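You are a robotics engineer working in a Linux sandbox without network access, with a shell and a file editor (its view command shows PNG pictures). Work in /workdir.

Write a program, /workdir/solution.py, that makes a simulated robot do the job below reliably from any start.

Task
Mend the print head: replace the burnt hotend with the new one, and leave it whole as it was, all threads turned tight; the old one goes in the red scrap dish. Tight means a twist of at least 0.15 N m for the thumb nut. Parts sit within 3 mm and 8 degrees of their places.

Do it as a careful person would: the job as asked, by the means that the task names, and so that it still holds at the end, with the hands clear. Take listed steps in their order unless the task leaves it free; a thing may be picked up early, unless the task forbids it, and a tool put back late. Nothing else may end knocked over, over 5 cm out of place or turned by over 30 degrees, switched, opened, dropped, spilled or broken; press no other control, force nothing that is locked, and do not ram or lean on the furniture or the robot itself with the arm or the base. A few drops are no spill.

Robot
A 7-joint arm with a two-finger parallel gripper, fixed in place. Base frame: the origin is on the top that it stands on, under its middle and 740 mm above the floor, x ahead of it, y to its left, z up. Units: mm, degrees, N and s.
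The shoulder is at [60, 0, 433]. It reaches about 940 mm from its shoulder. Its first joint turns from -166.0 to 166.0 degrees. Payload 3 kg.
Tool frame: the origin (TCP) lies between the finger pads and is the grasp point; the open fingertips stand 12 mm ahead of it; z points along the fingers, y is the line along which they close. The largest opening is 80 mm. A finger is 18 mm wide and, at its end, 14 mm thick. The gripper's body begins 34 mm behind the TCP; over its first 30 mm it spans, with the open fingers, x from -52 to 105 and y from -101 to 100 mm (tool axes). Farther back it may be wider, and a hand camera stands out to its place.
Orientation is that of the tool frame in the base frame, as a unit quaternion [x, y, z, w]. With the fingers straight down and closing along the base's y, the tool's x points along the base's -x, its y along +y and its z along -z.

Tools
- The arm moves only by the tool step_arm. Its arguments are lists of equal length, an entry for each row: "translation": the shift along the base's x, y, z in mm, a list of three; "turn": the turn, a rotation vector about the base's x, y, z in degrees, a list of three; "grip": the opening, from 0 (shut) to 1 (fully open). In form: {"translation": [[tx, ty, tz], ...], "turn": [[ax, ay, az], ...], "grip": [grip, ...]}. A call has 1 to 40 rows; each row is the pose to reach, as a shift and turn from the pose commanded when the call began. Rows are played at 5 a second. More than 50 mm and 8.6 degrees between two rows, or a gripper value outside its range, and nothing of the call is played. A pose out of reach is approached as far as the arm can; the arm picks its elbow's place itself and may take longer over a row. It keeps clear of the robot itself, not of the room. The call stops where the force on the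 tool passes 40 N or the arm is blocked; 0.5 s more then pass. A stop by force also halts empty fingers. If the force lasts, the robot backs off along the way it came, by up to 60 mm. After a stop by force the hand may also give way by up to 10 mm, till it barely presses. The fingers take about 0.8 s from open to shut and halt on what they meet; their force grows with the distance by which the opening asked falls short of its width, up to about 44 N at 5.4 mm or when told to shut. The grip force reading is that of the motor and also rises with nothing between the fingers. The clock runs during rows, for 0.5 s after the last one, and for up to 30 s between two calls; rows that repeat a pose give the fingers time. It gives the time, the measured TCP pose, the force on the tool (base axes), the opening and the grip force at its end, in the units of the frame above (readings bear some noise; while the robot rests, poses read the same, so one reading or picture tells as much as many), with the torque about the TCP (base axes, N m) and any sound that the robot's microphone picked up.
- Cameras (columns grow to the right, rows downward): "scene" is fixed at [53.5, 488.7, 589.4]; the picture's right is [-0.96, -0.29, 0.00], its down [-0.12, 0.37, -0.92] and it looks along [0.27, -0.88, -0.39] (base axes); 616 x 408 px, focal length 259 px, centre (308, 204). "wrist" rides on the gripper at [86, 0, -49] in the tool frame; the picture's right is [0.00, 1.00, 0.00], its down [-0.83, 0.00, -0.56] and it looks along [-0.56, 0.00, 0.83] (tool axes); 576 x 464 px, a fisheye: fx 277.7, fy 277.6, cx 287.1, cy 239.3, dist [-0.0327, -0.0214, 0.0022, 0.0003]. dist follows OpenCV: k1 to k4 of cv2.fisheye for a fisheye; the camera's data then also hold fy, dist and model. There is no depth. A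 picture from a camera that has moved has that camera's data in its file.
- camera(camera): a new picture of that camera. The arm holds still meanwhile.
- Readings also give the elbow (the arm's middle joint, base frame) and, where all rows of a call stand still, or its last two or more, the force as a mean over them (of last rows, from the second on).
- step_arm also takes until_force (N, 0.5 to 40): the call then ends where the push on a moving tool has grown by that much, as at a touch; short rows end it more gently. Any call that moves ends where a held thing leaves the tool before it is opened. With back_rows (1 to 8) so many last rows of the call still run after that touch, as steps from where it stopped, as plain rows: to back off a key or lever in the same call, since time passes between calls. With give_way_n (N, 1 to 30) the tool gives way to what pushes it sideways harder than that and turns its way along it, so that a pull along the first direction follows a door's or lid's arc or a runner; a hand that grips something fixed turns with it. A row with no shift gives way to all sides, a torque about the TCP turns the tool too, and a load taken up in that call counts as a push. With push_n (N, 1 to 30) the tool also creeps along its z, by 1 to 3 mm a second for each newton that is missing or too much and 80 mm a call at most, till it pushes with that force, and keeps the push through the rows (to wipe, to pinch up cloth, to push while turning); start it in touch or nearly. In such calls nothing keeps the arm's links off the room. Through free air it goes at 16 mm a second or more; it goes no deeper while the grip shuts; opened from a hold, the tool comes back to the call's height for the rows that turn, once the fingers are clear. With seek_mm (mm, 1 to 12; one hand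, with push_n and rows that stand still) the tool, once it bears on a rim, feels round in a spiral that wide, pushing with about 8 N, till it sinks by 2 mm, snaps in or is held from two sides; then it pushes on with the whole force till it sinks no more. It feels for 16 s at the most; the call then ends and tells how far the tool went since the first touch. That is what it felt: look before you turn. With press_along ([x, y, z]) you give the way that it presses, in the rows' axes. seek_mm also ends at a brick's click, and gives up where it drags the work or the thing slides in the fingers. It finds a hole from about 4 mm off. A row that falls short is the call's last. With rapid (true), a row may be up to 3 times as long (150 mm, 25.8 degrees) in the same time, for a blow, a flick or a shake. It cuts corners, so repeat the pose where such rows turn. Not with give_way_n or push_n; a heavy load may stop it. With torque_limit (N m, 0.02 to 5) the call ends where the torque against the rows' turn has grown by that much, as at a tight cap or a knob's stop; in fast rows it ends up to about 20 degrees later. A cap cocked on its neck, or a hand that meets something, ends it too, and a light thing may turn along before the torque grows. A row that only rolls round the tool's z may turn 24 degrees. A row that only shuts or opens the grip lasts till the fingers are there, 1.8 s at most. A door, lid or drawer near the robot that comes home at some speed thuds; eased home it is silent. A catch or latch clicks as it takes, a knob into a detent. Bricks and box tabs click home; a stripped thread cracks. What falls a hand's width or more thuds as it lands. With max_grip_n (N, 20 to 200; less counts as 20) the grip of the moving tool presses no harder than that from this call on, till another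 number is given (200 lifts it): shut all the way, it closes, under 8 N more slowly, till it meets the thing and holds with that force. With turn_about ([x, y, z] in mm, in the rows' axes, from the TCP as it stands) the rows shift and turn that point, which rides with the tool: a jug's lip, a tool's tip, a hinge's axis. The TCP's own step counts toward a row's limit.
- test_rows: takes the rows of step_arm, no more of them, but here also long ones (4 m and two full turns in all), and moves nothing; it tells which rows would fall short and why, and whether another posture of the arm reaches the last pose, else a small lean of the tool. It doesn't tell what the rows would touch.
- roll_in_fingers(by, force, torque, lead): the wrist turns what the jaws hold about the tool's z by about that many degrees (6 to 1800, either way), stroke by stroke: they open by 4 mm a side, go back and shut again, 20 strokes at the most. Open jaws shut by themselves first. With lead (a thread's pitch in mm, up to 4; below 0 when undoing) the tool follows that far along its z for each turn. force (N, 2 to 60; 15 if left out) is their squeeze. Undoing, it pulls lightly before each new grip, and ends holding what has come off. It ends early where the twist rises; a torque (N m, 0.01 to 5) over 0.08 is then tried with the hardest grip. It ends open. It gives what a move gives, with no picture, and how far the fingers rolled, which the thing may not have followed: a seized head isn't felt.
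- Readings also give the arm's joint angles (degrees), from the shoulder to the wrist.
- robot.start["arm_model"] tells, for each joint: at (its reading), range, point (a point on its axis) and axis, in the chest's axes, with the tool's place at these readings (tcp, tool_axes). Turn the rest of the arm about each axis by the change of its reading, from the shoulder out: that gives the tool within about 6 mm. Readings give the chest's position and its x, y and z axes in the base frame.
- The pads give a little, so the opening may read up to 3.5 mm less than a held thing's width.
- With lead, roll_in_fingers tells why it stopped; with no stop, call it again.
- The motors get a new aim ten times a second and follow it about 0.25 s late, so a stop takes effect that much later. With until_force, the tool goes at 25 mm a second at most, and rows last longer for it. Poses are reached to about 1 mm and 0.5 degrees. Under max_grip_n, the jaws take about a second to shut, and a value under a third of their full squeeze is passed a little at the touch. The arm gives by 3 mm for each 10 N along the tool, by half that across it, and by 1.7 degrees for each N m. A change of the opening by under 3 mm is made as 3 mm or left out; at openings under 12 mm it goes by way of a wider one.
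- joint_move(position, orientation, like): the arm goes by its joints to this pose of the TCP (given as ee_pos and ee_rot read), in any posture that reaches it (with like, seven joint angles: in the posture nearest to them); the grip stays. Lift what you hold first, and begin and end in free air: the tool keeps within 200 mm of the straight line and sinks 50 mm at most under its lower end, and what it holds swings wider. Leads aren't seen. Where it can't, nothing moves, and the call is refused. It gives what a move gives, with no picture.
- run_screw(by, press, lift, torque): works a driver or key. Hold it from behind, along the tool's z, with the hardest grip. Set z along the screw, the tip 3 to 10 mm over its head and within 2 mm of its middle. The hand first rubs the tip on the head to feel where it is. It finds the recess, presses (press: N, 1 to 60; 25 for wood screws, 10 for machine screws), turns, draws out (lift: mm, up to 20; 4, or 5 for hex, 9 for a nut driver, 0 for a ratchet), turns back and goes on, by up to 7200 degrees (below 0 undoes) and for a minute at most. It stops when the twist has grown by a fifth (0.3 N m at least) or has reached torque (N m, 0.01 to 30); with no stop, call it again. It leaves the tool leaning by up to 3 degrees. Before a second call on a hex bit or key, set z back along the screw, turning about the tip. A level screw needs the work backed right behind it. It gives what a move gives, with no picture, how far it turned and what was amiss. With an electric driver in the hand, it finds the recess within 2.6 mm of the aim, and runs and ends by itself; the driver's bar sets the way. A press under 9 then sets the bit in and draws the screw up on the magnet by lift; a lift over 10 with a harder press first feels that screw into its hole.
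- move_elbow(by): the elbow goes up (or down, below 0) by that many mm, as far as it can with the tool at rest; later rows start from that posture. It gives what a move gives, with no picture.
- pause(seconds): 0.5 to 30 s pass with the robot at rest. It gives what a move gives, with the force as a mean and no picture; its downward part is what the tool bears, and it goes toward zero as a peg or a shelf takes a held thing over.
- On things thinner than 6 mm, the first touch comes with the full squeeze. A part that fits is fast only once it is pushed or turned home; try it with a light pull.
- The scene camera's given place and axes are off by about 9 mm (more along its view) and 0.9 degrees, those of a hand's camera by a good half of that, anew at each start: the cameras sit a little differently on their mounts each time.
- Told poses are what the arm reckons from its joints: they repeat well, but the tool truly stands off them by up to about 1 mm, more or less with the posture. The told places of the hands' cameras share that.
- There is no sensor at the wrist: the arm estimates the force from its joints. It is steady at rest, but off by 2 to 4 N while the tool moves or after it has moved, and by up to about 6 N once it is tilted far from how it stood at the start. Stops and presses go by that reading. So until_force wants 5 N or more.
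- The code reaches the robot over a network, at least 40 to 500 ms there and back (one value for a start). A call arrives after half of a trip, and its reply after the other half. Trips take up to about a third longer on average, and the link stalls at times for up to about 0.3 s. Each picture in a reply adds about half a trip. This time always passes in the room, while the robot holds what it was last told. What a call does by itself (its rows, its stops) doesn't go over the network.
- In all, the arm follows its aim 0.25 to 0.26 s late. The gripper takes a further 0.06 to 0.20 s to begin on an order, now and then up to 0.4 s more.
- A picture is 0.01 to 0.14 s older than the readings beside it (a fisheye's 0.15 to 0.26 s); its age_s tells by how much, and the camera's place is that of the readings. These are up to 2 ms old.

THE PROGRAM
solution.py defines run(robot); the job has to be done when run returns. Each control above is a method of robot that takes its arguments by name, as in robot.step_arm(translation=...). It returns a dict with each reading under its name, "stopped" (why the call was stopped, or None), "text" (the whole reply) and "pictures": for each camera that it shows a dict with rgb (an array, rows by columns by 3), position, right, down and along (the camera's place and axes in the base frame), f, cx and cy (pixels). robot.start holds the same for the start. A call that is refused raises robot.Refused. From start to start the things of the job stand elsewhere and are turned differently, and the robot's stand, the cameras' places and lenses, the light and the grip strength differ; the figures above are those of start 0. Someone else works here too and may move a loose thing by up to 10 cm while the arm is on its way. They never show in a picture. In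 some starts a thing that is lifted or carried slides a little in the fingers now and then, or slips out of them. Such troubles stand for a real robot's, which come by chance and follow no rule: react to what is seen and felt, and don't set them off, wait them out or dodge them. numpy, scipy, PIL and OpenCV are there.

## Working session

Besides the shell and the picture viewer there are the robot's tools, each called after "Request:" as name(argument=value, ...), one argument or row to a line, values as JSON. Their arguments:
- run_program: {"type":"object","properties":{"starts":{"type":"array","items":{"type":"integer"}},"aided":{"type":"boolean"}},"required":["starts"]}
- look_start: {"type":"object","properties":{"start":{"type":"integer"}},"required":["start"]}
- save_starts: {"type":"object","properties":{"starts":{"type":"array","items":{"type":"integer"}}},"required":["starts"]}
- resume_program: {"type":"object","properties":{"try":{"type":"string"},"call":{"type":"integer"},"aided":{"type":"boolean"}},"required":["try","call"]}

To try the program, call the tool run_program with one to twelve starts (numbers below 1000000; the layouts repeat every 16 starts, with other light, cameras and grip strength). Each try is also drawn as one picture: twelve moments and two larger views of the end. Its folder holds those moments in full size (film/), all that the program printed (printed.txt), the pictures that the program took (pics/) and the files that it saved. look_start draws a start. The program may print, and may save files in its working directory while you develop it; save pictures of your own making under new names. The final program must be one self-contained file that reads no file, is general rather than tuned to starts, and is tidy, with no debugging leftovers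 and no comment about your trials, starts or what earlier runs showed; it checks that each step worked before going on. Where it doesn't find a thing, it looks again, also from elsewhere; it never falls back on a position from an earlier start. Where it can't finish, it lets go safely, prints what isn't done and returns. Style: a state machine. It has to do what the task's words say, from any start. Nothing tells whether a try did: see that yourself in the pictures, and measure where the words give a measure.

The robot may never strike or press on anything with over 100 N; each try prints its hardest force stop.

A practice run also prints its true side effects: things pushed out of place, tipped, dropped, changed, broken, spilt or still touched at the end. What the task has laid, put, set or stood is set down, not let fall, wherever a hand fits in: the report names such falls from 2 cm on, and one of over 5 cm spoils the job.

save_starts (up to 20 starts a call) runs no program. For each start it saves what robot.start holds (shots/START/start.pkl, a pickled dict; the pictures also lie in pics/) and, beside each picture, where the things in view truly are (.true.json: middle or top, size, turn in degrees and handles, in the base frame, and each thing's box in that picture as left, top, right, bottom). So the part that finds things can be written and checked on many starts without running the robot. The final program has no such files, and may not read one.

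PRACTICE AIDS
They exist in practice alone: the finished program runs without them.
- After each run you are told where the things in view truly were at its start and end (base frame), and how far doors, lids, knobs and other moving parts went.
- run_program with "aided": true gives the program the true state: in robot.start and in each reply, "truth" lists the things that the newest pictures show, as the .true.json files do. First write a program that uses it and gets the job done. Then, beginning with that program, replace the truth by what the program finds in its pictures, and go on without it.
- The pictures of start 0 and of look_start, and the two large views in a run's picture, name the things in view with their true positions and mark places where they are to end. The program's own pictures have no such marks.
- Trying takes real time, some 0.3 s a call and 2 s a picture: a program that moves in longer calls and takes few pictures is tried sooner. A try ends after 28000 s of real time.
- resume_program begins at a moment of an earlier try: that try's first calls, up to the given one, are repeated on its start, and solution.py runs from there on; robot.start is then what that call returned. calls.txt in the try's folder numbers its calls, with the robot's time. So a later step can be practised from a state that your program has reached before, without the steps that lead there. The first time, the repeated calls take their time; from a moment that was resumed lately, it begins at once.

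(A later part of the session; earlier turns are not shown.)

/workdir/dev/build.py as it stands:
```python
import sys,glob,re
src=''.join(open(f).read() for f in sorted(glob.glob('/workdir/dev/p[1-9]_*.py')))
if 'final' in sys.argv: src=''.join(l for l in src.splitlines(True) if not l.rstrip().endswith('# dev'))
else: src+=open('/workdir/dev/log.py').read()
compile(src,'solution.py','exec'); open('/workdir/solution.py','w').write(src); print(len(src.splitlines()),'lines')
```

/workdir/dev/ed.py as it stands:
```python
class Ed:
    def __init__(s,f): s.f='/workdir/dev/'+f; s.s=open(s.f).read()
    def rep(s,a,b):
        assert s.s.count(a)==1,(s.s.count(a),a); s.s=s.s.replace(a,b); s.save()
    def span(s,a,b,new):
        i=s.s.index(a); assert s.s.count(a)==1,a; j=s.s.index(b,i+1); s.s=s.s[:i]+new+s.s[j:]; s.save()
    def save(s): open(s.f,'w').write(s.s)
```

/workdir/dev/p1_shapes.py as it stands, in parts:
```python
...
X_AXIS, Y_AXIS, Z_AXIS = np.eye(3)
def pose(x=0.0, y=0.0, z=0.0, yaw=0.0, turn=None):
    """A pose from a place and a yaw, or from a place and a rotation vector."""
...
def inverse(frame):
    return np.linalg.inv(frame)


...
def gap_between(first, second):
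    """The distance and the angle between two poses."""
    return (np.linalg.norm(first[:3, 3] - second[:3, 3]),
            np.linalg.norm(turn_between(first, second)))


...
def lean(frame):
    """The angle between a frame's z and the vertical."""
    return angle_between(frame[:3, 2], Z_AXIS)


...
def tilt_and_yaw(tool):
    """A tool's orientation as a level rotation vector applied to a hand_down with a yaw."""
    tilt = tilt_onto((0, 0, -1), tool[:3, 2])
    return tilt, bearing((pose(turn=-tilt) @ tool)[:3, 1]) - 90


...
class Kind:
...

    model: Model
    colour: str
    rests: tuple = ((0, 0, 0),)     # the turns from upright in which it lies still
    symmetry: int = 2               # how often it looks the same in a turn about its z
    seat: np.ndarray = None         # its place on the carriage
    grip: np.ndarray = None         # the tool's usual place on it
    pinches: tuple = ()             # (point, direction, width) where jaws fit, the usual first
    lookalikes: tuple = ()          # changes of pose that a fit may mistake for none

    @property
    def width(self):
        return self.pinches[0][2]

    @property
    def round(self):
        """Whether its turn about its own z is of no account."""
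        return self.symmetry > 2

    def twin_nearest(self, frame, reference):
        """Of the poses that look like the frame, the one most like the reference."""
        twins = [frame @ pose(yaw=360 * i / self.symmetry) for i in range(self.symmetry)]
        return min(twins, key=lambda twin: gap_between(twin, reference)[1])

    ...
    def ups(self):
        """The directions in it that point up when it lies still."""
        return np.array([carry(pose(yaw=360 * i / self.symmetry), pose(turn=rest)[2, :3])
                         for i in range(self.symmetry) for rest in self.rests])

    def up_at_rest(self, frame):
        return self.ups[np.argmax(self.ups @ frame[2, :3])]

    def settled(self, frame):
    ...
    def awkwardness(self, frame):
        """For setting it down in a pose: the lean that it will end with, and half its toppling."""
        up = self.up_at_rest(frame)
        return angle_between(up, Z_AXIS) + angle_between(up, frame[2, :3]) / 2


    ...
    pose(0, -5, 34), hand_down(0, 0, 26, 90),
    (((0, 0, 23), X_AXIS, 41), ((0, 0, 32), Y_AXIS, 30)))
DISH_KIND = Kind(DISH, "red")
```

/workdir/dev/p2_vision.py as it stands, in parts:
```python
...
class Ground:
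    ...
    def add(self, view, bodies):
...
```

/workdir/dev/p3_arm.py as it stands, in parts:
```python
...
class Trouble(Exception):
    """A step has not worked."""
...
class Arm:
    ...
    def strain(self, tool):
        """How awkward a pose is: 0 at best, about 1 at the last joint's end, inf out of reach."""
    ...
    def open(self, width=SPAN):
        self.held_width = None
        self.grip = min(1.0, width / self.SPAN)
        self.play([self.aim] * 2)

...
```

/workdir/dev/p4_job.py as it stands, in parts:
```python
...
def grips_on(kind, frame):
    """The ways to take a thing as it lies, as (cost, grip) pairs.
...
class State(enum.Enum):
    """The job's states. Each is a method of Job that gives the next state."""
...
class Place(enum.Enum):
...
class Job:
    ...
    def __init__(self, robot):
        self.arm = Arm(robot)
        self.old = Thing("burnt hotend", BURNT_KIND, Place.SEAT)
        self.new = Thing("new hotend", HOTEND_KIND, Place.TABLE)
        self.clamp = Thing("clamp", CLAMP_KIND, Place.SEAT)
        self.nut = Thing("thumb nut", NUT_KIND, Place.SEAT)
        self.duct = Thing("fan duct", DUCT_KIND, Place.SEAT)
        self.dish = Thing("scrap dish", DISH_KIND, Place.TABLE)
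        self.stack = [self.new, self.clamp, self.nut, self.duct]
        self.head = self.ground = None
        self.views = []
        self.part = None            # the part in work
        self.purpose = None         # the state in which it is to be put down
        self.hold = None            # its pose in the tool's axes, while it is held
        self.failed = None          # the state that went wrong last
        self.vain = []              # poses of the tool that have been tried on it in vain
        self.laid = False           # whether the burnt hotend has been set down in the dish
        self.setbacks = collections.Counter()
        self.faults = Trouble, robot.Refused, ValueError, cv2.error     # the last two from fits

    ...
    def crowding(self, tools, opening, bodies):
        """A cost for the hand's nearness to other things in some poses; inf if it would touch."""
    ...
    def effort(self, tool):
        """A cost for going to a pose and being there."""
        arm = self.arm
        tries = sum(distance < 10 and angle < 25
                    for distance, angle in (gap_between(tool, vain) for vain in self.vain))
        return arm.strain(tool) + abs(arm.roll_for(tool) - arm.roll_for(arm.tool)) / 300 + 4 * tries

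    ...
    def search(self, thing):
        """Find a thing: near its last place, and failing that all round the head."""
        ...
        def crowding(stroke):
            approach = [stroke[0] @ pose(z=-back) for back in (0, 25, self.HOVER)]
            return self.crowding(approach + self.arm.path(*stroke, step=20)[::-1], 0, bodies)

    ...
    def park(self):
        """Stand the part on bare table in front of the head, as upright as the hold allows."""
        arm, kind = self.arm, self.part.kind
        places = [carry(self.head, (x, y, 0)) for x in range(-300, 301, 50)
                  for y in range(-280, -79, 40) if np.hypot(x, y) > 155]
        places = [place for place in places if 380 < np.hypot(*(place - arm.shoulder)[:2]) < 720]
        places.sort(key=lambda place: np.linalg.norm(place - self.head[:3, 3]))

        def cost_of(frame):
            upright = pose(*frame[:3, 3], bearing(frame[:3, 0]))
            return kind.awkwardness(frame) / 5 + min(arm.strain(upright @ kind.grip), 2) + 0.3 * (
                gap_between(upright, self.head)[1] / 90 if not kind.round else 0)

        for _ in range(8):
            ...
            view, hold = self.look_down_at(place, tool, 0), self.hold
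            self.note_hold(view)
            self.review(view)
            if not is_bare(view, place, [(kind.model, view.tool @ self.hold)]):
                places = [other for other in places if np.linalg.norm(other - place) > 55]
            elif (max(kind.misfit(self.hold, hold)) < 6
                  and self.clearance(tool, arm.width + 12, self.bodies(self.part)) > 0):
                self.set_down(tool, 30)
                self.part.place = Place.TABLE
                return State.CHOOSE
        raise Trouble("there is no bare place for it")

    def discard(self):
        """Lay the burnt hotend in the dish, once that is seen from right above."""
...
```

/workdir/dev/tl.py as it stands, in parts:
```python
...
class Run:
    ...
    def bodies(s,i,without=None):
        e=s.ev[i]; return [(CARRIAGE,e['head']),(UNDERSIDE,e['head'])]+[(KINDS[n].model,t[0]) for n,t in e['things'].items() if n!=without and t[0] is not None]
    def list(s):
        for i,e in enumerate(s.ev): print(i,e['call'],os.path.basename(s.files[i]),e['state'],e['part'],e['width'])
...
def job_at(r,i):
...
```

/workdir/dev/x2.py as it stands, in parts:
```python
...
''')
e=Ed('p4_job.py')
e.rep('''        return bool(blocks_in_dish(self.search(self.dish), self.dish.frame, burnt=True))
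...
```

```bash
cd /workdir/dev; grep -n "^PALM" -A8 p1_shapes.py; grep -n "def finger_model" -A16 p1_shapes.py; cat log.py | head -40 | cut -c1-260; python - <<'EOF'
exec(open('/workdir/dev/tl.py').read())
r=Run('051_start183')
for i,e in enumerate(r.ev):
    if e['call']>250 and e['call']<345: print(i,e['call'],e['state'],e['part'],tilt_and_yaw(e['tool']), e['tool'][:3,3])
EOF
```

```text
244:PALM = Model(
245-    [Solid("white", rectangle((-23, 23), (-102, 102), -34),
246-           rectangle((-33, 33), (-102, 102), -130)),
247-     block("black", (-53, 0), (-18, 18), (-80, -34)),
248-     block("black", (66, 108), (-18, 18), (-85, -34)),
249-     block("black", (20, 70), (-8, 8), (-100, -58)),
250-     post("white", 0, 0, 50, (-250, -95))], spacing=6)
251-
252-# A part's frame lies in the middle of its foot. The carriage's frame lies on the table,
231:def finger_model(opening):
232-    """Both fingers, a little oversize, in the tool's axes."""
233-    solids = []
234-    for side in (-1, 1):
235-        def section(inner, outer, z):
236-            return rectangle((-10, 10), side * (opening / 2 + np.array([inner, outer])), z)
237-        solids += [Solid("black", section(0, 15, 12), section(0, 15, -9)),
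238-                   Solid("white", section(6, 15, -5), section(10, 27, -22)),
239-                   Solid("white", section(0, 27, -22), section(0, 27, -40))]
240-    return Model(solids, spacing=3)
241-
242-
243-# The gripper's body, its cable box, the camera with its stalk, and the wrist.
244-PALM = Model(
245-    [Solid("white", rectangle((-23, 23), (-102, 102), -34),
246-           rectangle((-33, 33), (-102, 102), -130)),
247-     block("black", (-53, 0), (-18, 18), (-80, -34)),


class Log:
    def __init__(s):
        import pickle, time
        s.pk = pickle; s.events = []; s.saves = {}; s.n = 0; s.job = None; s.calls = 0; s.truth = None; s.clock = 0; s.file = None
        np.set_printoptions(precision=2, suppress=True, linewidth=200)
    def out(s, *a):
        if s.file is None: s.file = open("log.txt", "w")
        print(*a, file=s.file, flush=True)
    def rel(s, f, t):
        d = inverse(f) @ t; return np.round(np.r_[d[:3, 3], turn_between(np.eye(4), d)], 2)
    def note(s, *a): s.out("   ", *[round(x, 2) if isinstance(x, float) else x for x in a])
    def call(s, arm, r):
        s.calls += 1; s.clock = r.get("clock")
        snd = [l for l in r["text"].split("\n") if l.startswith("sound") or "rolled" in l]
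        h = s.job.head if s.job and s.job.head is not None else np.eye(4)
        s.out("        .", s.calls - 1, s.clock, carry(inverse(h), arm.tool[:3, 3]).round(1), "yaw", round(tilt_and_yaw(inverse(h) @ arm.tool)[1]), "J3", arm.joints[2], "J7", arm.joints[6], "F", arm.force, "w", arm.width, arm.stopped[:90], *snd)
        if any(l.startswith("sound") for l in snd): s.note("SOUND", *snd)
    def picture(s, arm, p):
        s.calls += 1; s.n += 1
        d = {k: v for k, v in p.items() if k != "rgb"}
        s.events.append(dict(lens=d, tool=arm.tool, width=arm.width, mount=arm.mount, call=s.calls - 1, head=s.job.head, hold=s.job.hold, part=s.job.part and s.job.part.name, state=s.st,
                             things={t.name: (t.frame, t.place.name, t.seat) for t in (s.job.old, s.job.dish, *s.job.stack)}))
        s.pk.dump(s.events, open("events.pkl", "wb")); s.out("      pic", s.n - 1, "call", s.calls - 1)
    def state(s, job, st):
        s.job = job; s.st = st.value; s.out(st.value, job.part.name if job.part else "", "call", s.calls - 1, "t", s.clock)
        if st.value == "choose":
            s.saves[s.calls - 1] = dict(head=job.head, mount=job.arm.mount, votes=job.ground.votes.astype(np.int16), things={t.name: (t.frame, t.place.name, t.seat) for t in (job.old, job.dish, *job.stack)})
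            s.pk.dump(s.saves, open("saves.pkl", "wb"))
    def trouble(s, job, st):
        import traceback
        s.out("TROUBLE", traceback.format_exc().strip().split("\n")[-1]); return st
    def sighting(s, t, l, a, g):
        d = lambda g: (s.rel(s.job.head, g.frame), g.support, g.agreement, "" if g.sure else "UNSURE") if g else ("NONE",)
        s.note("sight", t.name, *d(g), *(("askew won; lying", *d(l)) if g is a and a else ("| askew", *d(a)) if a else ()))
    def held(s, job, v, g): s.note("held", job.part.name, s.rel(v.tool @ job.hold, g.frame), "vs usual", s.rel(v.tool @ inverse(job.part.kind.grip), g.frame), g.support, g.agreement, "" if g.sure else "UNSURE")
    def head(s, job, sup): s.note("head", s.rel(np.eye(4), job.head), "mount", s.rel(np.eye(4), job.arm.mount), np.array(sup))
    def seat(s, job, g): s.note("seat", job.part.name, s.rel(job.part.frame, g.frame), g.support, g.agreement, "" if g.sure else "UNSURE")
    def gripped(s, job): s.note("gripped", job.part.name, s.rel(job.part.frame, job.arm.tool @ job.hold), job.arm.width, job.arm.force)
32 256 locate fan duct (array([ 0.1 , -0.06,  0.  ]), np.float64(-239.7456420919917)) [206.3 366.2 130.1]
33 258 locate fan duct (array([0.08, 0.14, 0.  ]), np.float64(29.907129506379007)) [234.  358.8 129.5]
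34 261 pick_up fan duct (array([0.2 , 0.11, 0.  ]), np.float64(59.9021652824608)) [271.1 292.1 130.1]
35 264 pick_up fan duct (array([-42.25,   0.59,   0.  ]), np.float64(89.30551420582847)) [261.9 309.6  57.7]
36 273 park fan duct (array([0.32, 0.04, 0.  ]), np.float64(-255.29783285266495)) [258.9 535.7  80.7]
37 282 pick_up fan duct (array([-0.08,  0.31,  0.  ]), np.float64(-240.10064659587482)) [256.7 528.5 130.3]
38 285 pick_up fan duct (array([-27.14,  -7.  ,  -0.  ]), np.float64(-255.18037996904476)) [264.3 519.7  63.8]
39 294 park fan duct (array([-0.18,  0.14,  0.  ]), np.float64(-254.7250613613421)) [259.2 535.   81.1]
40 303 pick_up fan duct (array([-0.35,  0.07,  0.  ]), np.float64(-239.84497397639333)) [255.9 529.8 130.3]
41 306 pick_up fan duct (array([-27.09,  -7.23,  -0.  ]), np.float64(-254.84932041894325)) [257.3 543.3  64.6]
42 315 park fan duct (array([-0.1 ,  0.06,  0.  ]), np.float64(-239.9021652824608)) [254.  532.8  83.7]
43 324 pick_up fan duct (array([-0.26,  0.02,  0.  ]), np.float64(-240.00145556165475)) [255.9 530.4 130.5]
44 327 pick_up fan duct (array([-22.66, -16.35,  -0.  ]), np.float64(-234.18621585195635)) [248.7 542.9  61.6]
45 336 park fan duct (array([-0.11, -0.2 , -0.  ]), np.float64(-239.7456420919917)) [253.5 532.6  80.7]
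```

```bash
cd /workdir/dev; cat > t17.py <<'EOF'
import glob,re,numpy as np
from scipy.spatial.transform import Rotation as R
def vec(l): return np.array(re.search(r'\[([^\]]*)\]',l).group(1).split(),float)
def ln(v): return np.degrees(np.arccos(R.from_rotvec(v[3:],degrees=True).as_matrix()[2,2]))
def up(v): return R.from_rotvec(v[3:],degrees=True).as_matrix()[2].round(2)
for f in sorted(glob.glob('/workdir/runs/*/log.txt')):
    part=None; pend={}
    for l in open(f):
        m=re.match(r'(\w+) (.*) call \d+ t',l)
        if m: st,part=m.group(1),m.group(2)
        s=l.strip()
        try:
            if s.startswith('down') and st=='park':
                v=vec(s)
                if len(v)==6 and ln(v)>8: pend[part]=v
            for p in list(pend):
                if s.startswith('sight '+p) and 'UNSURE' not in s.split('|')[0] and '[' in s:
                    w=vec(s); print(p,f.split('/')[3],'lean',round(ln(pend[p])),up(pend[p]),'->',round(ln(w)),up(w)); del pend[p]
        except Exception as e: pass
EOF
python t17.py | sort | awk '{k=$1; c[k]++; print}' | grep -v "^new hotend\|^burnt" | head -120
```

```text
clamp 030_start6 lean 127 [-0.79  0.   -0.61] -> 0 [-0.  0.  1.]
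clamp 032_start10 lean 40 [ 0.   -0.65  0.76] -> 0 [0. 0. 1.]
clamp 032_start10 lean 90 [ 0.01 -1.   -0.  ] -> 90 [0. 1. 0.]
clamp 032_start6 lean 41 [-0.   -0.65  0.76] -> 0 [0. 0. 1.]
clamp 032_start6 lean 90 [ 0.    1.   -0.01] -> 90 [-0.  1. -0.]
fan duct 028_start6 lean 83 [ 0.   -0.99  0.12] -> 90 [ 0.  1. -0.]
fan duct 032_start4 lean 19 [ 0.33 -0.    0.94] -> 0 [-0.  0.  1.]
fan duct 032_start4 lean 20 [ 0.   -0.34  0.94] -> 0 [ 0. -0.  1.]
fan duct 032_start4 lean 20 [ 0.01 -0.34  0.94] -> 0 [-0.  0.  1.]
fan duct 042_start125 lean 117 [ 0.    0.89 -0.45] -> 90 [0. 1. 0.]
fan duct 042_start125 lean 20 [0.   0.34 0.94] -> 0 [0. 0. 1.]
fan duct 042_start126 lean 16 [0.   0.28 0.96] -> 0 [ 0. -0.  1.]
fan duct 048_start171 lean 20 [-0.    0.34  0.94] -> 0 [0. 0. 1.]
fan duct 051_start183 lean 117 [ 0.   -0.89 -0.45] -> 90 [0. 1. 0.]
fan duct 051_start183 lean 34 [ 0.   -0.56  0.83] -> 90 [-0.  1.  0.]
fan duct 051_start183 lean 34 [ 0.   -0.56  0.83] -> 90 [-0.  1.  0.]
fan duct 051_start183 lean 34 [ 0.   -0.56  0.83] -> 90 [0. 1. 0.]
fan duct 051_start183 lean 34 [ 0.   -0.56  0.83] -> 90 [0. 1. 0.]
fan duct 051_start183 lean 34 [ 0.   -0.56  0.83] -> 90 [0. 1. 0.]
fan duct 051_start183 lean 34 [ 0.   -0.56  0.83] -> 90 [0. 1. 0.]
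fan duct 051_start183 lean 34 [ 0.01 -0.56  0.83] -> 90 [-0.  1.  0.]
fan duct 051_start183 lean 34 [-0.   -0.56  0.83] -> 90 [0. 1. 0.]
fan duct 051_start183 lean 34 [-0.   -0.56  0.83] -> 90 [0. 1. 0.]
thumb nut 030_start10 lean 117 [ 0.23  0.86 -0.45] -> 90 [0.46 0.89 0.  ]
thumb nut 030_start10 lean 121 [-0.    0.86 -0.51] -> 90 [0.68 0.74 0.  ]
thumb nut 030_start10 lean 127 [-0.2   0.78 -0.6 ] -> 0 [-0.  0.  1.]
thumb nut 030_start10 lean 129 [-0.   -0.78 -0.63] -> 180 [-0. -0. -1.]
thumb nut 030_start10 lean 27 [ 0.04 -0.45  0.89] -> 180 [-0. -0. -1.]
thumb nut 032_start4 lean 27 [-0.16  0.43  0.89] -> 0 [-0.  0.  1.]/workdir/dev/t17.py:4: RuntimeWarning: invalid value encountered in arccos
  def ln(v): return np.degrees(np.arccos(R.from_rotvec(v[3:],degrees=True).as_matrix()[2,2]))
```

```bash
cd /workdir/dev; cat > t18.py <<'EOF'
exec(open('/workdir/dev/tl.py').read())
r=Run('051_start183')
for i in (35,38,41,44):
    j=job_at(r,i); j.purpose=State.INSERT; p=j.part; b=j.bodies(p); j.setbacks[p]=2
    rows=[]
    for cost,g in grips_on(p.kind,p.frame):
        hold=inverse(g.tool)@p.frame
        t=np.degrees(np.arcsin(g.tool[2,0]))
        c=j.crowding([g.tool@pose(z=-back) for back in (0,20,50)],g.opening,b)
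        rows.append((round(cost+j.effort(g.tool)+c,2),round(cost,2),round(j.effort(g.tool),2),round(c,2),round(t),round(gap_between(p.kind.twin_nearest(hold,inverse(p.kind.grip)),inverse(p.kind.grip))[1]),round(g.tool[2,3]),g.opening))
    rows.sort(); seen=set(); print(i)
    for row in rows:
        if (row[4],row[5]) not in seen and len(seen)<9: seen.add((row[4],row[5])); print('  ',[float(x) for x in row])
EOF
python t18.py
```

```text
35
   [11.13, 11.12, 0.01, 0.0, 42.0, 138.0, 20.0, 57.0]
   [11.3, 11.28, 0.01, 0.0, 35.0, 145.0, 21.0, 57.0]
   [11.46, 11.45, 0.01, 0.0, 28.0, 152.0, 21.0, 57.0]
   [11.62, 11.61, 0.01, 0.0, -21.0, 159.0, 21.0, 57.0]
   [11.79, 11.77, 0.01, 0.0, -14.0, 166.0, 21.0, 57.0]
   [11.86, 11.16, 0.01, 0.7, 49.0, 131.0, 23.0, 57.0]
   [11.95, 11.94, 0.01, 0.0, -7.0, 173.0, 21.0, 57.0]
   [12.31, 11.76, 0.54, 0.0, 42.0, 151.0, 18.0, 46.0]
   [12.33, 11.79, 0.54, 0.0, 35.0, 155.0, 18.0, 46.0]
38
   [6.0, 6.0, 0.01, 0.0, 28.0, 62.0, 20.0, 57.0]
   [6.81, 5.83, 0.01, 0.97, 35.0, 55.0, 20.0, 57.0]
   [9.11, 9.1, 0.01, 0.0, 0.0, 90.0, 17.0, 57.0]
   [9.41, 9.4, 0.01, 0.0, -7.0, 97.0, 17.0, 57.0]
   [9.41, 9.4, 0.01, 0.0, 7.0, 83.0, 17.0, 57.0]
   [9.71, 9.71, 0.01, 0.0, -14.0, 104.0, 17.0, 57.0]
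   [9.71, 9.71, 0.01, 0.0, 14.0, 76.0, 17.0, 57.0]
   [10.02, 10.01, 0.01, 0.0, -21.0, 111.0, 17.0, 57.0]
   [10.02, 10.01, 0.01, 0.0, 21.0, 69.0, 17.0, 57.0]
41
   [6.47, 5.65, 0.01, 0.81, 28.0, 62.0, 20.0, 57.0]
   [9.11, 9.1, 0.01, 0.0, 0.0, 90.0, 17.0, 57.0]
   [9.41, 9.4, 0.01, 0.0, -7.0, 97.0, 17.0, 57.0]
   [9.41, 9.4, 0.01, 0.0, 7.0, 83.0, 17.0, 57.0]
   [9.71, 9.71, 0.01, 0.0, -14.0, 104.0, 17.0, 57.0]
   [9.71, 9.71, 0.01, 0.0, 14.0, 76.0, 17.0, 57.0]
   [10.02, 10.01, 0.01, 0.0, -21.0, 111.0, 17.0, 57.0]
   [10.22, 10.21, 0.01, 0.0, 21.0, 69.0, 21.0, 57.0]
   [inf, 5.1, 0.01, inf, 49.0, 41.0, 18.0, 57.0]
44
   [5.53, 5.51, 0.01, 0.0, 28.0, 62.0, 17.0, 57.0]
   [6.11, 5.48, 0.01, 0.62, 35.0, 55.0, 20.0, 57.0]
   [9.11, 9.1, 0.01, 0.0, 0.0, 90.0, 17.0, 57.0]
   [9.42, 9.4, 0.01, 0.0, -7.0, 97.0, 17.0, 57.0]
   [9.42, 9.4, 0.01, 0.0, 7.0, 83.0, 17.0, 57.0]
   [9.72, 9.71, 0.01, 0.0, -14.0, 104.0, 17.0, 57.0]
   [9.72, 9.71, 0.01, 0.0, 14.0, 76.0, 17.0, 57.0]
   [10.03, 10.01, 0.01, 0.0, -21.0, 111.0, 17.0, 57.0]
   [10.03, 10.01, 0.01, 0.0, 21.0, 69.0, 17.0, 57.0]
```

```bash
cd /workdir/dev; grep -n "^NUT = " -A8 p1_shapes.py; grep -n "^import\|^from" p1_shapes.py; cat > x3.py <<'EOF'
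from ed import Ed
e=Ed('p1_shapes.py')
e.rep('''    lookalikes: tuple = ()          # changes of pose that a fit may mistake for none
''','''    lookalikes: tuple = ()          # changes of pose that a fit may mistake for none
    steadiness: float = np.inf      # if it is top-heavy, the lean beyond which it falls over
''')
e.rep('''        return self.ups[np.argmax(self.ups @ frame[2, :3])]
''','''        ups = self.ups[self.ups[:, 2] < 0.99] if lean(frame) > self.steadiness else self.ups
        return ups[np.argmax(ups @ frame[2, :3])]
''')
e.rep('''    (((0, 0, 23), X_AXIS, 41), ((0, 0, 32), Y_AXIS, 30)))
''','''    (((0, 0, 23), X_AXIS, 41), ((0, 0, 32), Y_AXIS, 30)), steadiness=28)
''')
e=Ed('p4_job.py')
e.rep('''        self.laid = False           # whether''','''        self.leanings = []          # the ways in which its top has pointed when it was parked
        self.laid = False           # whether''')
e.rep('''        """Stand the part on bare table in front of the head, as upright as the hold allows."""
''','''        """Stand the part on bare table in front of the head, as upright as the hold allows.

        One that has to lean is turned another way each time, so that the next grip differs.
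        """
''')
e.rep('''            return kind.awkwardness(frame) / 5 + min(arm.strain(upright @ kind.grip), 2) + 0.3 * (
                gap_between(upright, self.head)[1] / 90 if not kind.round else 0)
''','''            askew = 0 if kind.round else gap_between(upright, self.head)[1]
            repeats = sum(max(frame[:2, 2] @ way, 0) for way in self.leanings)
            return (kind.awkwardness(frame) / 5 + min(arm.strain(upright @ kind.grip), 2)
                    + askew / 300 + 2 * repeats)
''')
e.rep('''                self.part.place = Place.TABLE
                return State.CHOOSE
        raise Trouble("there is no bare place for it")
''','''                self.part.place = Place.TABLE
                self.leanings.append(self.part.frame[:2, 2])
                return State.CHOOSE
        raise Trouble("there is no bare place for it")
''')
EOF
python x3.py; python build.py; python t18.py | head -24; sed -n 245,262p /workdir/runs/051_start183/calls.txt | cut -c1-150; grep -n "resume\|saves" log.py xb.py build.py | cut -c1-220
```

```text
288:NUT = Model(
289-    [post("yellow", 0, 0, 12.68, NUT_ENDS, 8), post("metal", 0, 0, 5.6, (0, NUT_ENDS[0])),
290-     post("yellow", 0, 0, 5.6, (18.95, 18.96)),
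291-     post("black", 0, 0, 2.4, (-0.01, 0)), post("black", 0, 0, 2.4, (18.96, 18.97))], spacing=0.7)
292-
293-DUCT = Model(
294-    [block("orange", (-20.4, -16.9), (-15.1, 15.1), (0, 30.2)),
295-     block("orange", (16.9, 20.4), (-15.1, 15.1), (0, 30.2)),
296-     block("orange", (-20.4, 20.4), (-15.1, 15.1), (30.2, 32.8)),
7:import collections
8:import contextlib
9:import enum
10:import functools
11:import itertools
12:from dataclasses import dataclass, replace
14:import cv2
15:import numpy as np
16:from scipy import ndimage
17:from scipy.spatial.transform import Rotation
2230 lines
35
   [11.13, 11.12, 0.01, 0.0, 42.0, 138.0, 20.0, 57.0]
   [11.3, 11.28, 0.01, 0.0, 35.0, 145.0, 21.0, 57.0]
   [11.46, 11.45, 0.01, 0.0, 28.0, 152.0, 21.0, 57.0]
   [11.62, 11.61, 0.01, 0.0, -21.0, 159.0, 21.0, 57.0]
   [11.79, 11.77, 0.01, 0.0, -14.0, 166.0, 21.0, 57.0]
   [11.86, 11.16, 0.01, 0.7, 49.0, 131.0, 23.0, 57.0]
   [11.95, 11.94, 0.01, 0.0, -7.0, 173.0, 21.0, 57.0]
   [12.31, 11.76, 0.54, 0.0, 42.0, 151.0, 18.0, 46.0]
   [12.33, 11.79, 0.54, 0.0, 35.0, 155.0, 18.0, 46.0]
38
   [9.11, 9.1, 0.01, 0.0, 0.0, 90.0, 17.0, 57.0]
   [9.41, 9.4, 0.01, 0.0, -7.0, 97.0, 17.0, 57.0]
   [9.41, 9.4, 0.01, 0.0, 7.0, 83.0, 17.0, 57.0]
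   [9.71, 9.71, 0.01, 0.0, -14.0, 104.0, 17.0, 57.0]
   [9.71, 9.71, 0.01, 0.0, 14.0, 76.0, 17.0, 57.0]
   [10.02, 10.01, 0.01, 0.0, -21.0, 111.0, 17.0, 57.0]
   [10.02, 10.01, 0.01, 0.0, 21.0, 69.0, 17.0, 57.0]
   [10.87, 10.86, 0.01, 0.0, 28.0, 62.0, 20.0, 57.0]
   [12.15, 11.17, 0.01, 0.97, 35.0, 55.0, 20.0, 57.0]
41
   [9.11, 9.1, 0.01, 0.0, 0.0, 90.0, 17.0, 57.0]
   [9.41, 9.4, 0.01, 0.0, -7.0, 97.0, 17.0, 57.0]
   [9.41, 9.4, 0.01, 0.0, 7.0, 83.0, 17.0, 57.0]
245 622.7 s roll_in_fingers
246 627.3 s step_arm
247 628.7 s step_arm
248 648.5 s roll_in_fingers
249 653.1 s step_arm
250 654.5 s step_arm
251 674.0 s roll_in_fingers
252 678.6 s step_arm
253 680.0 s step_arm
254 697.3 s roll_in_fingers
255 701.9 s step_arm
256 703.1 s step_arm
257 715.2 s roll_in_fingers
258 716.2 s step_arm
259 742.6 s roll_in_fingers
260 744.9 s step_arm
261 746.3 s step_arm
262 747.7 s step_arm
log.py:6:        s.pk = pickle; s.events = []; s.saves = {}; s.n = 0; s.job = None; s.calls = 0; s.truth = None; s.clock = 0; s.file = None
log.py:29:            s.saves[s.calls - 1] = dict(head=job.head, mount=job.arm.mount, votes=job.ground.votes.astype(np.int16), things={t.name: (t.frame, t.place.name, t.seat) for t in (job.old, job.dish, *job.stack)})
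log.py:30:            s.pk.dump(s.saves, open("saves.pkl", "wb"))
```

```bash
cd /workdir/dev; python - <<'EOF'
from ed import Ed
e=Ed('p4_job.py')
e.rep("# the ways in which its top has pointed when it was parked","# the ways in which the tops of parked parts have pointed")
EOF
python build.py; grep -n "NUT_ENDS =" p1_shapes.py
```

```text
2230 lines
287:NUT_ENDS = 2.6, 18.95       # of its octagonal body; a brass boss stands out below
```

Request:
run_program(
  starts=[183,185,186,187,188,189,190,191,192,193,194,195],
  aided=true,
)

```text
start 183: the program ran to its end; ended at 806 s after 315 calls; force stops 0; side effects: none; picture: runs/052_start183/film.png
truly, at the start (base frame, mm): new hotend middle [219.0, 470.0, 11.0], turned 16.0 degrees; hotend clamp middle [93.0, 543.0, 67.0], turned 45.0 degrees; thumb nut middle [107.0, 557.0, 78.0], turned 45.0 degrees; fan duct middle [114.0, 523.0, 55.0], turned 45.0 degrees; burnt hotend middle [110.0, 526.0, 50.0], turned 45.0 degrees; red scrap dish inside top [261.0, 672.0, 4.0], turned 76.0 degrees; filament spool middle [-545.0, 347.0, 32.0], turned 45.0 degrees; leaflet middle [-33.0, 805.0, 133.0], turned 51.0 degrees
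truly, at the end (base frame, mm): new hotend middle [110.0, 526.0, 50.0], turned 45.0 degrees; hotend clamp middle [93.0, 544.0, 67.0], turned 45.0 degrees; thumb nut middle [107.0, 557.0, 78.0], turned -163.0 degrees; fan duct middle [114.0, 523.0, 55.0], turned 45.0 degrees; burnt hotend middle [259.0, 671.0, 15.0], turned 30.0 degrees; red scrap dish inside top [261.0, 673.0, 4.0], turned 76.0 degrees; red scrap dish middle [261.0, 673.0, 14.0], turned 76.0 degrees; leaflet middle [-33.0, 805.0, 133.0], turned 51.0 degrees; stepper motor middle [476.0, 698.0, 31.0], turned 35.0 degrees
Done: the head is whole with the new hotend, and the burnt one is in the dish.

start 185: the program ran to its end; ended at 838 s after 313 calls; force stops 0; side effects: none; picture: runs/052_start185/film.png
truly, at the start (base frame, mm): new hotend middle [223.0, 346.0, 11.0], turned 100.0 degrees; hotend clamp middle [450.0, 318.0, 67.0], turned 0.0 degrees; thumb nut middle [470.0, 318.0, 78.0], turned 0.0 degrees; fan duct middle [450.0, 289.0, 55.0], turned 0.0 degrees; burnt hotend middle [450.0, 294.0, 50.0], turned 0.0 degrees; red scrap dish inside top [701.0, 201.0, 4.0], turned -29.0 degrees; leaflet middle [477.0, 593.0, 133.0], turned 3.0 degrees; red scrap dish middle [701.0, 201.0, 14.0], turned -29.0 degrees
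truly, at the end (base frame, mm): new hotend middle [450.0, 294.0, 50.0], turned 0.0 degrees; hotend clamp middle [451.0, 318.0, 67.0], turned 0.0 degrees; thumb nut middle [470.0, 318.0, 78.0], turned -62.0 degrees; fan duct middle [450.0, 289.0, 55.0], turned 0.0 degrees; burnt hotend middle [700.0, 204.0, 15.0], turned 30.0 degrees; red scrap dish inside top [702.0, 201.0, 4.0], turned -29.0 degrees; red scrap dish middle [702.0, 201.0, 14.0], turned -29.0 degrees; leaflet middle [477.0, 593.0, 133.0], turned 3.0 degrees; stepper motor middle [830.0, 157.0, 31.0], turned -10.0 degrees
burnt hotend, lift: it has slipped out of the fingers
Done: the head is whole with the new hotend, and the burnt one is in the dish.

start 186: the program ran to its end; ended at 801 s after 324 calls; force stops 0; side effects: none; picture: runs/052_start186/film.png
truly, at the start (base frame, mm): new hotend middle [59.0, 417.0, 11.0], turned 114.0 degrees; hotend clamp middle [128.0, 508.0, 67.0], turned 45.0 degrees; thumb nut middle [143.0, 522.0, 78.0], turned 45.0 degrees; fan duct middle [149.0, 487.0, 55.0], turned 45.0 degrees; burnt hotend middle [145.0, 491.0, 50.0], turned 45.0 degrees; red scrap dish inside top [267.0, 583.0, 4.0], turned 59.0 degrees; leaflet middle [-54.0, 608.0, 133.0], turned 48.0 degrees; red scrap dish middle [267.0, 583.0, 14.0], turned 59.0 degrees
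truly, at the end (base frame, mm): new hotend middle [145.0, 492.0, 50.0], turned 45.0 degrees; hotend clamp middle [129.0, 508.0, 67.0], turned 45.0 degrees; thumb nut middle [143.0, 522.0, 78.0], turned -16.0 degrees; fan duct middle [149.0, 487.0, 55.0], turned 45.0 degrees; burnt hotend middle [266.0, 584.0, 15.0], turned 5.0 degrees; red scrap dish inside top [267.0, 584.0, 4.0], turned 59.0 degrees; red scrap dish middle [267.0, 584.0, 14.0], turned 59.0 degrees; leaflet middle [-54.0, 608.0, 133.0], turned 48.0 degrees; stepper motor middle [511.0, 663.0, 31.0], turned 35.0 degrees
burnt hotend, lift: it has slipped out of the fingers
Done: the head is whole with the new hotend, and the burnt one is in the dish.

start 187: the program ran to its end; ended at 854 s after 284 calls; force stops 0; side effects: none; picture: runs/052_start187/film.png
truly, at the start (base frame, mm): new hotend middle [48.0, 363.0, 11.0], turned 24.0 degrees; hotend clamp middle [128.0, 578.0, 67.0], turned 45.0 degrees; thumb nut middle [143.0, 593.0, 78.0], turned 45.0 degrees; fan duct middle [149.0, 558.0, 55.0], turned 45.0 degrees; burnt hotend middle [145.0, 562.0, 50.0], turned 45.0 degrees; red scrap dish inside top [343.0, 750.0, 4.0], turned 74.0 degrees; leaflet middle [-59.0, 682.0, 133.0], turned 51.0 degrees
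truly, at the end (base frame, mm): new hotend middle [145.0, 562.0, 50.0], turned 45.0 degrees; hotend clamp middle [128.0, 579.0, 67.0], turned 45.0 degrees; thumb nut middle [143.0, 593.0, 78.0], turned 19.0 degrees; fan duct middle [149.0, 558.0, 55.0], turned 45.0 degrees; burnt hotend middle [336.0, 727.0, 15.0], turned 13.0 degrees; red scrap dish inside top [343.0, 750.0, 4.0], turned 74.0 degrees; leaflet middle [-59.0, 682.0, 133.0], turned 51.0 degrees; red scrap dish middle [343.0, 750.0, 14.0], turned 74.0 degrees; stepper motor middle [511.0, 733.0, 31.0], turned 35.0 degrees
Done: the head is whole with the new hotend, and the burnt one is in the dish.

start 188: the program ran to its end; ended at 793 s after 304 calls; force stops 0; side effects: none; picture: runs/052_start188/film.png
truly, at the start (base frame, mm): new hotend middle [78.0, 435.0, 11.0], turned 170.0 degrees; hotend clamp middle [164.0, 543.0, 67.0], turned 45.0 degrees; thumb nut middle [178.0, 557.0, 78.0], turned 45.0 degrees; fan duct middle [184.0, 523.0, 55.0], turned 45.0 degrees; burnt hotend middle [181.0, 526.0, 50.0], turned 45.0 degrees; red scrap dish inside top [274.0, 789.0, 4.0], turned 55.0 degrees
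truly, at the end (base frame, mm): new hotend middle [181.0, 526.0, 50.0], turned 45.0 degrees; hotend clamp middle [164.0, 544.0, 67.0], turned 45.0 degrees; thumb nut middle [178.0, 557.0, 78.0], turned -152.0 degrees; fan duct middle [184.0, 523.0, 55.0], turned 45.0 degrees; burnt hotend middle [260.0, 774.0, 15.0], turned 1.0 degrees; red scrap dish inside top [274.0, 789.0, 4.0], turned 55.0 degrees; leaflet middle [-92.0, 624.0, 133.0], turned 36.0 degrees; red scrap dish middle [274.0, 789.0, 14.0], turned 55.0 degrees; stepper motor middle [546.0, 698.0, 31.0], turned 35.0 degrees
Done: the head is whole with the new hotend, and the burnt one is in the dish.

start 189: the program ran to its end; ended at 836 s after 317 calls; force stops 0; side effects: none; picture: runs/052_start189/film.png
truly, at the start (base frame, mm): new hotend middle [148.0, 611.0, 11.0], turned -123.0 degrees; hotend clamp middle [235.0, 614.0, 67.0], turned 45.0 degrees; thumb nut middle [249.0, 628.0, 78.0], turned 45.0 degrees; fan duct middle [255.0, 593.0, 55.0], turned 45.0 degrees; burnt hotend middle [251.0, 597.0, 50.0], turned 45.0 degrees; red scrap dish inside top [330.0, 750.0, 4.0], turned 74.0 degrees; filament spool middle [-404.0, 418.0, 32.0], turned 45.0 degrees
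truly, at the end (base frame, mm): new hotend middle [252.0, 597.0, 50.0], turned 45.0 degrees; hotend clamp middle [235.0, 614.0, 67.0], turned 45.0 degrees; thumb nut middle [249.0, 628.0, 78.0], turned 164.0 degrees; fan duct middle [255.0, 593.0, 55.0], turned 45.0 degrees; burnt hotend middle [323.0, 730.0, 15.0], turned 16.0 degrees; red scrap dish inside top [330.0, 750.0, 4.0], turned 74.0 degrees; red scrap dish middle [330.0, 750.0, 14.0], turned 74.0 degrees; leaflet middle [100.0, 818.0, 133.0], turned 41.0 degrees; stepper motor middle [617.0, 769.0, 31.0], turned 35.0 degrees
new hotend, insert: it has to be taken anew
Done: the head is whole with the new hotend, and the burnt one is in the dish.

start 190: the program ran to its end; ended at 828 s after 297 calls; force stops 0; side effects: none; picture: runs/052_start190/film.png
truly, at the start (base frame, mm): new hotend middle [241.0, 370.0, 11.0], turned -80.0 degrees; hotend clamp middle [450.0, 268.0, 67.0], turned 0.0 degrees; thumb nut middle [470.0, 268.0, 78.0], turned 0.0 degrees; fan duct middle [450.0, 239.0, 55.0], turned 0.0 degrees; burnt hotend middle [450.0, 244.0, 50.0], turned 0.0 degrees; red scrap dish inside top [617.0, 251.0, 4.0], turned -17.0 degrees; red scrap dish middle [617.0, 251.0, 14.0], turned -17.0 degrees
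truly, at the end (base frame, mm): new hotend middle [450.0, 244.0, 50.0], turned 0.0 degrees; hotend clamp middle [451.0, 268.0, 67.0], turned 0.0 degrees; thumb nut middle [470.0, 268.0, 78.0], turned 165.0 degrees; fan duct middle [450.0, 239.0, 55.0], turned 0.0 degrees; burnt hotend middle [616.0, 253.0, 15.0], turned -15.0 degrees; red scrap dish inside top [617.0, 252.0, 4.0], turned -17.0 degrees; red scrap dish middle [617.0, 252.0, 14.0], turned -17.0 degrees; leaflet middle [514.0, 559.0, 133.0], turned 7.0 degrees; stepper motor middle [830.0, 107.0, 31.0], turned -10.0 degrees
Done: the head is whole with the new hotend, and the burnt one is in the dish.

start 191: the program ran to its end; ended at 49 s after 62 calls; force stops 0; side effects: none; picture: runs/052_start191/film.png
truly, at the start (base frame, mm): new hotend middle [120.0, 507.0, 11.0], turned -162.0 degrees; hotend clamp middle [270.0, 579.0, 67.0], turned 45.0 degrees; thumb nut middle [284.0, 593.0, 78.0], turned 45.0 degrees; fan duct middle [290.0, 558.0, 55.0], turned 45.0 degrees; burnt hotend middle [287.0, 562.0, 50.0], turned 45.0 degrees; red scrap dish inside top [487.0, 704.0, 4.0], turned 27.0 degrees; filament spool middle [-369.0, 383.0, 32.0], turned 45.0 degrees
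truly, at the end (base frame, mm): new hotend middle [120.0, 507.0, 11.0], turned -162.0 degrees; hotend clamp middle [270.0, 579.0, 67.0], turned 45.0 degrees; thumb nut middle [284.0, 593.0, 78.0], turned 45.0 degrees; fan duct middle [290.0, 558.0, 55.0], turned 45.0 degrees; burnt hotend middle [287.0, 562.0, 50.0], turned 45.0 degrees; red scrap dish inside top [487.0, 704.0, 4.0], turned 27.0 degrees
print head, find_head: the arm has fallen short
print head, find_head: the arm has fallen short
print head, find_head: the arm has fallen short
print head, find_head: the arm has fallen short
print head, find_head: the arm has fallen short
print head, find_head: the arm has fallen short
print head, find_head: the arm has fallen short
print head, find_head: the arm has fallen short
print head, find_head: the arm has fallen short
print head, find_head: the arm has fallen short
print head, find_head: the arm has fallen short
print head, find_head: the arm has fallen short
Not done: the burnt hotend is on its seat.
Not done: the new hotend is on the table.

start 192: the program ran to its end; ended at 1097 s after 485 calls; force stops 0; side effects: none; picture: runs/052_start192/film.png
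truly, at the start (base frame, mm): new hotend middle [698.0, 244.0, 11.0], turned 87.0 degrees; hotend clamp middle [600.0, 218.0, 67.0], turned 0.0 degrees; thumb nut middle [620.0, 218.0, 78.0], turned 0.0 degrees; fan duct middle [600.0, 189.0, 55.0], turned 0.0 degrees; burnt hotend middle [600.0, 194.0, 50.0], turned 0.0 degrees; red scrap dish inside top [892.0, 181.0, 4.0], turned 27.0 degrees
truly, at the end (base frame, mm): new hotend middle [600.0, 194.0, 50.0], turned 0.0 degrees; hotend clamp middle [600.0, 219.0, 67.0], turned 0.0 degrees; thumb nut middle [620.0, 218.0, 78.0], turned 161.0 degrees; fan duct middle [600.0, 189.0, 55.0], turned 0.0 degrees; burnt hotend middle [870.0, 174.0, 15.0], turned -75.0 degrees; red scrap dish inside top [892.0, 181.0, 4.0], turned 27.0 degrees; red scrap dish middle [892.0, 181.0, 14.0], turned 27.0 degrees; stepper motor middle [980.0, 57.0, 31.0], turned -10.0 degrees; leaflet middle [679.0, 521.0, 133.0], turned -4.0 degrees
fan duct, insert: it has slipped out of the fingers
fan duct, insert: it has to be taken anew
fan duct, insert: it has to be taken anew
fan duct, park: it has slipped out of the fingers
fan duct, insert: it has to be taken anew
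fan duct, insert: it has slipped out of the fingers
fan duct, insert: it has to be taken anew
Done: the head is whole with the new hotend, and the burnt one is in the dish.

start 193: the program ran to its end; ended at 781 s after 283 calls; force stops 0; side effects: none; picture: runs/052_start193/film.png
truly, at the start (base frame, mm): new hotend middle [17.0, 559.0, 11.0], turned -78.0 degrees; hotend clamp middle [164.0, 543.0, 67.0], turned 45.0 degrees; thumb nut middle [178.0, 557.0, 78.0], turned 45.0 degrees; fan duct middle [184.0, 523.0, 55.0], turned 45.0 degrees; burnt hotend middle [181.0, 526.0, 50.0], turned 45.0 degrees; red scrap dish inside top [327.0, 551.0, 4.0], turned 60.0 degrees; filament spool middle [-475.0, 347.0, 32.0], turned 45.0 degrees; leaflet middle [29.0, 830.0, 133.0], turned 46.0 degrees
truly, at the end (base frame, mm): new hotend middle [181.0, 527.0, 50.0], turned 45.0 degrees; hotend clamp middle [164.0, 543.0, 67.0], turned 45.0 degrees; thumb nut middle [178.0, 557.0, 78.0], turned -164.0 degrees; fan duct middle [184.0, 523.0, 55.0], turned 45.0 degrees; burnt hotend middle [326.0, 550.0, 15.0], turned 30.0 degrees; red scrap dish inside top [327.0, 551.0, 4.0], turned 60.0 degrees; red scrap dish middle [327.0, 551.0, 14.0], turned 60.0 degrees; stepper motor middle [546.0, 698.0, 31.0], turned 35.0 degrees; leaflet middle [29.0, 830.0, 133.0], turned 46.0 degrees
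Done: the head is whole with the new hotend, and the burnt one is in the dish.

start 194: the program ran to its end; ended at 899 s after 314 calls; force stops 0; side effects: none; picture: runs/052_start194/film.png
truly, at the start (base frame, mm): new hotend middle [276.0, 326.0, 11.0], turned 145.0 degrees; hotend clamp middle [550.0, 318.0, 67.0], turned 0.0 degrees; thumb nut middle [570.0, 318.0, 78.0], turned 0.0 degrees; fan duct middle [550.0, 289.0, 55.0], turned 0.0 degrees; burnt hotend middle [550.0, 294.0, 50.0], turned 0.0 degrees; red scrap dish inside top [765.0, 210.0, 4.0], turned 22.0 degrees; leaflet middle [433.0, 548.0, 133.0], turned 11.0 degrees
truly, at the end (base frame, mm): new hotend middle [550.0, 293.0, 50.0], turned 0.0 degrees; hotend clamp middle [550.0, 318.0, 67.0], turned 0.0 degrees; thumb nut middle [570.0, 318.0, 78.0], turned 164.0 degrees; fan duct middle [550.0, 289.0, 55.0], turned 0.0 degrees; burnt hotend middle [765.0, 209.0, 15.0], turned -15.0 degrees; red scrap dish inside top [765.0, 210.0, 4.0], turned 22.0 degrees; red scrap dish middle [765.0, 210.0, 14.0], turned 22.0 degrees; leaflet middle [433.0, 548.0, 133.0], turned 11.0 degrees; stepper motor middle [930.0, 157.0, 31.0], turned -10.0 degrees
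thumb nut, lift: it has slipped out of the fingers
Done: the head is whole with the new hotend, and the burnt one is in the dish.

start 195: the program ran to its end; ended at 866 s after 329 calls; force stops 0; side effects: none; picture: runs/052_start195/film.png
truly, at the start (base frame, mm): new hotend middle [117.0, 521.0, 11.0], turned -141.0 degrees; hotend clamp middle [164.0, 614.0, 67.0], turned 45.0 degrees; thumb nut middle [178.0, 628.0, 78.0], turned 45.0 degrees; fan duct middle [184.0, 593.0, 55.0], turned 45.0 degrees; burnt hotend middle [181.0, 597.0, 50.0], turned 45.0 degrees; red scrap dish inside top [331.0, 782.0, 4.0], turned 11.0 degrees
truly, at the end (base frame, mm): new hotend middle [181.0, 596.0, 50.0], turned 45.0 degrees; hotend clamp middle [164.0, 615.0, 67.0], turned 45.0 degrees; thumb nut middle [178.0, 628.0, 78.0], turned -154.0 degrees; fan duct middle [184.0, 593.0, 55.0], turned 45.0 degrees; burnt hotend middle [328.0, 769.0, 15.0], turned -16.0 degrees; red scrap dish inside top [331.0, 782.0, 4.0], turned 11.0 degrees; red scrap dish middle [331.0, 782.0, 14.0], turned 11.0 degrees; leaflet middle [-28.0, 755.0, 133.0], turned 46.0 degrees; stepper motor middle [546.0, 769.0, 31.0], turned 35.0 degrees
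new hotend, insert: it has to be taken anew
Done: the head is whole with the new hotend, and the burnt one is in the dish.
```

```bash
cd /workdir; head -40 runs/052_start191/log.txt | cut -c1-220; echo; cat runs/052_start191/calls.txt | head -20; ls runs/052_start191 runs/052_start191/pics; cd dev; python t17.py 2>/dev/null | grep 052_
```

```text
        . 0 0.0 [-79.2 326.3 318. ] yaw 0 J3 66.4 J7 73.4 F [0. 0. 0.] w 80.0 
find_head  call 0 t 0.0
        . 1 1.0 [-78.6 326.1 340.5] yaw 0 J3 63.4 J7 73.2 F [-0.6  0.1 -0.1] w 80.0 
        . 2 2.0 [-78.7 326.1 340.3] yaw 0 J3 63.4 J7 73.3 F [-0.6  0.1 -0.1] w 80.0 
        . 3 3.4 [-79.4 326.3 420.6] yaw 0 J3 53.4 J7 74.2 F [-0.1 -0.5  0.4] w 80.0 
        . 4 4.2 [-85.3 321.9 421.9] yaw 1 J3 53.2 J7 74.2 F [0.3 1.5 1.7] w 80.0 
TROUBLE <run_path>.Trouble: the arm has fallen short
recover  call 4 t 4.2
find_head  call 4 t 4.2
        . 5 5.2 [-85.2 322.  421.9] yaw 1 J3 53.2 J7 74.2 F [0.4 1.5 1.7] w 80.0 
        . 6 6.2 [-85.2 322.  421.9] yaw 1 J3 53.2 J7 74.2 F [0.3 1.5 1.7] w 80.0 
        . 7 7.2 [-85.2 322.  421.9] yaw 1 J3 53.2 J7 74.2 F [0.3 1.5 1.7] w 80.0 
        . 8 8.1 [-85.2 322.  421.9] yaw 1 J3 53.2 J7 74.2 F [0.3 1.5 1.7] w 80.0 
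TROUBLE <run_path>.Trouble: the arm has fallen short
recover  call 8 t 8.1
find_head  call 8 t 8.1
        . 9 9.1 [-85.2 322.  421.9] yaw 1 J3 53.2 J7 74.2 F [0.3 1.5 1.7] w 80.0 
        . 10 10.1 [-85.2 322.  421.9] yaw 1 J3 53.2 J7 74.2 F [0.3 1.5 1.8] w 80.0 
        . 11 11.0 [-85.2 322.  421.9] yaw 1 J3 53.2 J7 74.2 F [0.3 1.5 1.7] w 80.0 
        . 12 11.9 [-85.2 322.  421.9] yaw 1 J3 53.2 J7 74.2 F [0.3 1.5 1.7] w 80.0 
TROUBLE <run_path>.Trouble: the arm has fallen short
recover  call 12 t 11.9
find_head  call 12 t 11.9
        . 13 13.1 [-85.2 322.  421.9] yaw 1 J3 53.2 J7 74.2 F [0.4 1.6 1.7] w 80.0 
        . 14 14.1 [-85.2 322.  421.9] yaw 1 J3 53.2 J7 74.2 F [0.4 1.5 1.8] w 80.0 
        . 15 15.0 [-85.2 322.  421.9] yaw 1 J3 53.2 J7 74.2 F [0.4 1.5 1.7] w 80.0 
        . 16 15.9 [-85.2 322.  421.9] yaw 1 J3 53.2 J7 74.2 F [0.4 1.5 1.7] w 80.0 
TROUBLE <run_path>.Trouble: the arm has fallen short
recover  call 16 t 15.9
find_head  call 16 t 15.9
        . 17 16.9 [-85.2 322.  421.9] yaw 1 J3 53.2 J7 74.2 F [0.4 1.5 1.7] w 80.0 
        . 18 17.9 [-85.2 322.  421.9] yaw 1 J3 53.2 J7 74.2 F [0.4 1.5 1.7] w 80.0 
        . 19 18.9 [-85.2 322.  421.9] yaw 1 J3 53.2 J7 74.2 F [0.4 1.5 1.7] w 80.0 
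        . 20 19.8 [-85.2 322.  421.9] yaw 1 J3 53.2 J7 74.2 F [0.3 1.5 1.7] w 80.0 
TROUBLE <run_path>.Trouble: the arm has fallen short
recover  call 20 t 19.8
find_head  call 20 t 19.8
        . 21 20.8 [-85.2 322.  421.9] yaw 1 J3 53.2 J7 74.2 F [0.3 1.5 1.7] w 80.0 
        . 22 21.7 [-85.2 322.  421.9] yaw 1 J3 53.2 J7 74.2 F [0.3 1.5 1.7] w 80.0 
        . 23 22.7 [-85.2 322.  421.9] yaw 1 J3 53.2 J7 74.2 F [0.4 1.5 1.7] w 80.0 

1 1.0 s step_arm
2 2.0 s step_arm
3 3.4 s step_arm
4 4.2 s step_arm
5 5.2 s step_arm
6 6.2 s step_arm
7 7.2 s step_arm
8 8.1 s step_arm
9 9.1 s step_arm
10 10.1 s step_arm
11 11.0 s step_arm
12 11.9 s step_arm
13 13.1 s step_arm
14 14.1 s step_arm
15 15.0 s step_arm
16 15.9 s step_arm
17 16.9 s step_arm
18 17.9 s step_arm
19 18.9 s step_arm
20 19.8 s step_arm
runs/052_start191:
calls.txt
film
film.png
log.txt
pics
printed.txt
solution.py

runs/052_start191/pics:
000_scene.json
000_scene.png
000_wrist.json
000_wrist.png
fan duct 052_start192 lean 117 [ 0.    0.89 -0.45] -> 90 [ 0.  1. -0.]
fan duct 052_start192 lean 20 [-0.01  0.34  0.94] -> 0 [ 0. -0.  1.]
fan duct 052_start192 lean 20 [-0.   -0.35  0.94] -> 0 [0. 0. 1.]
```

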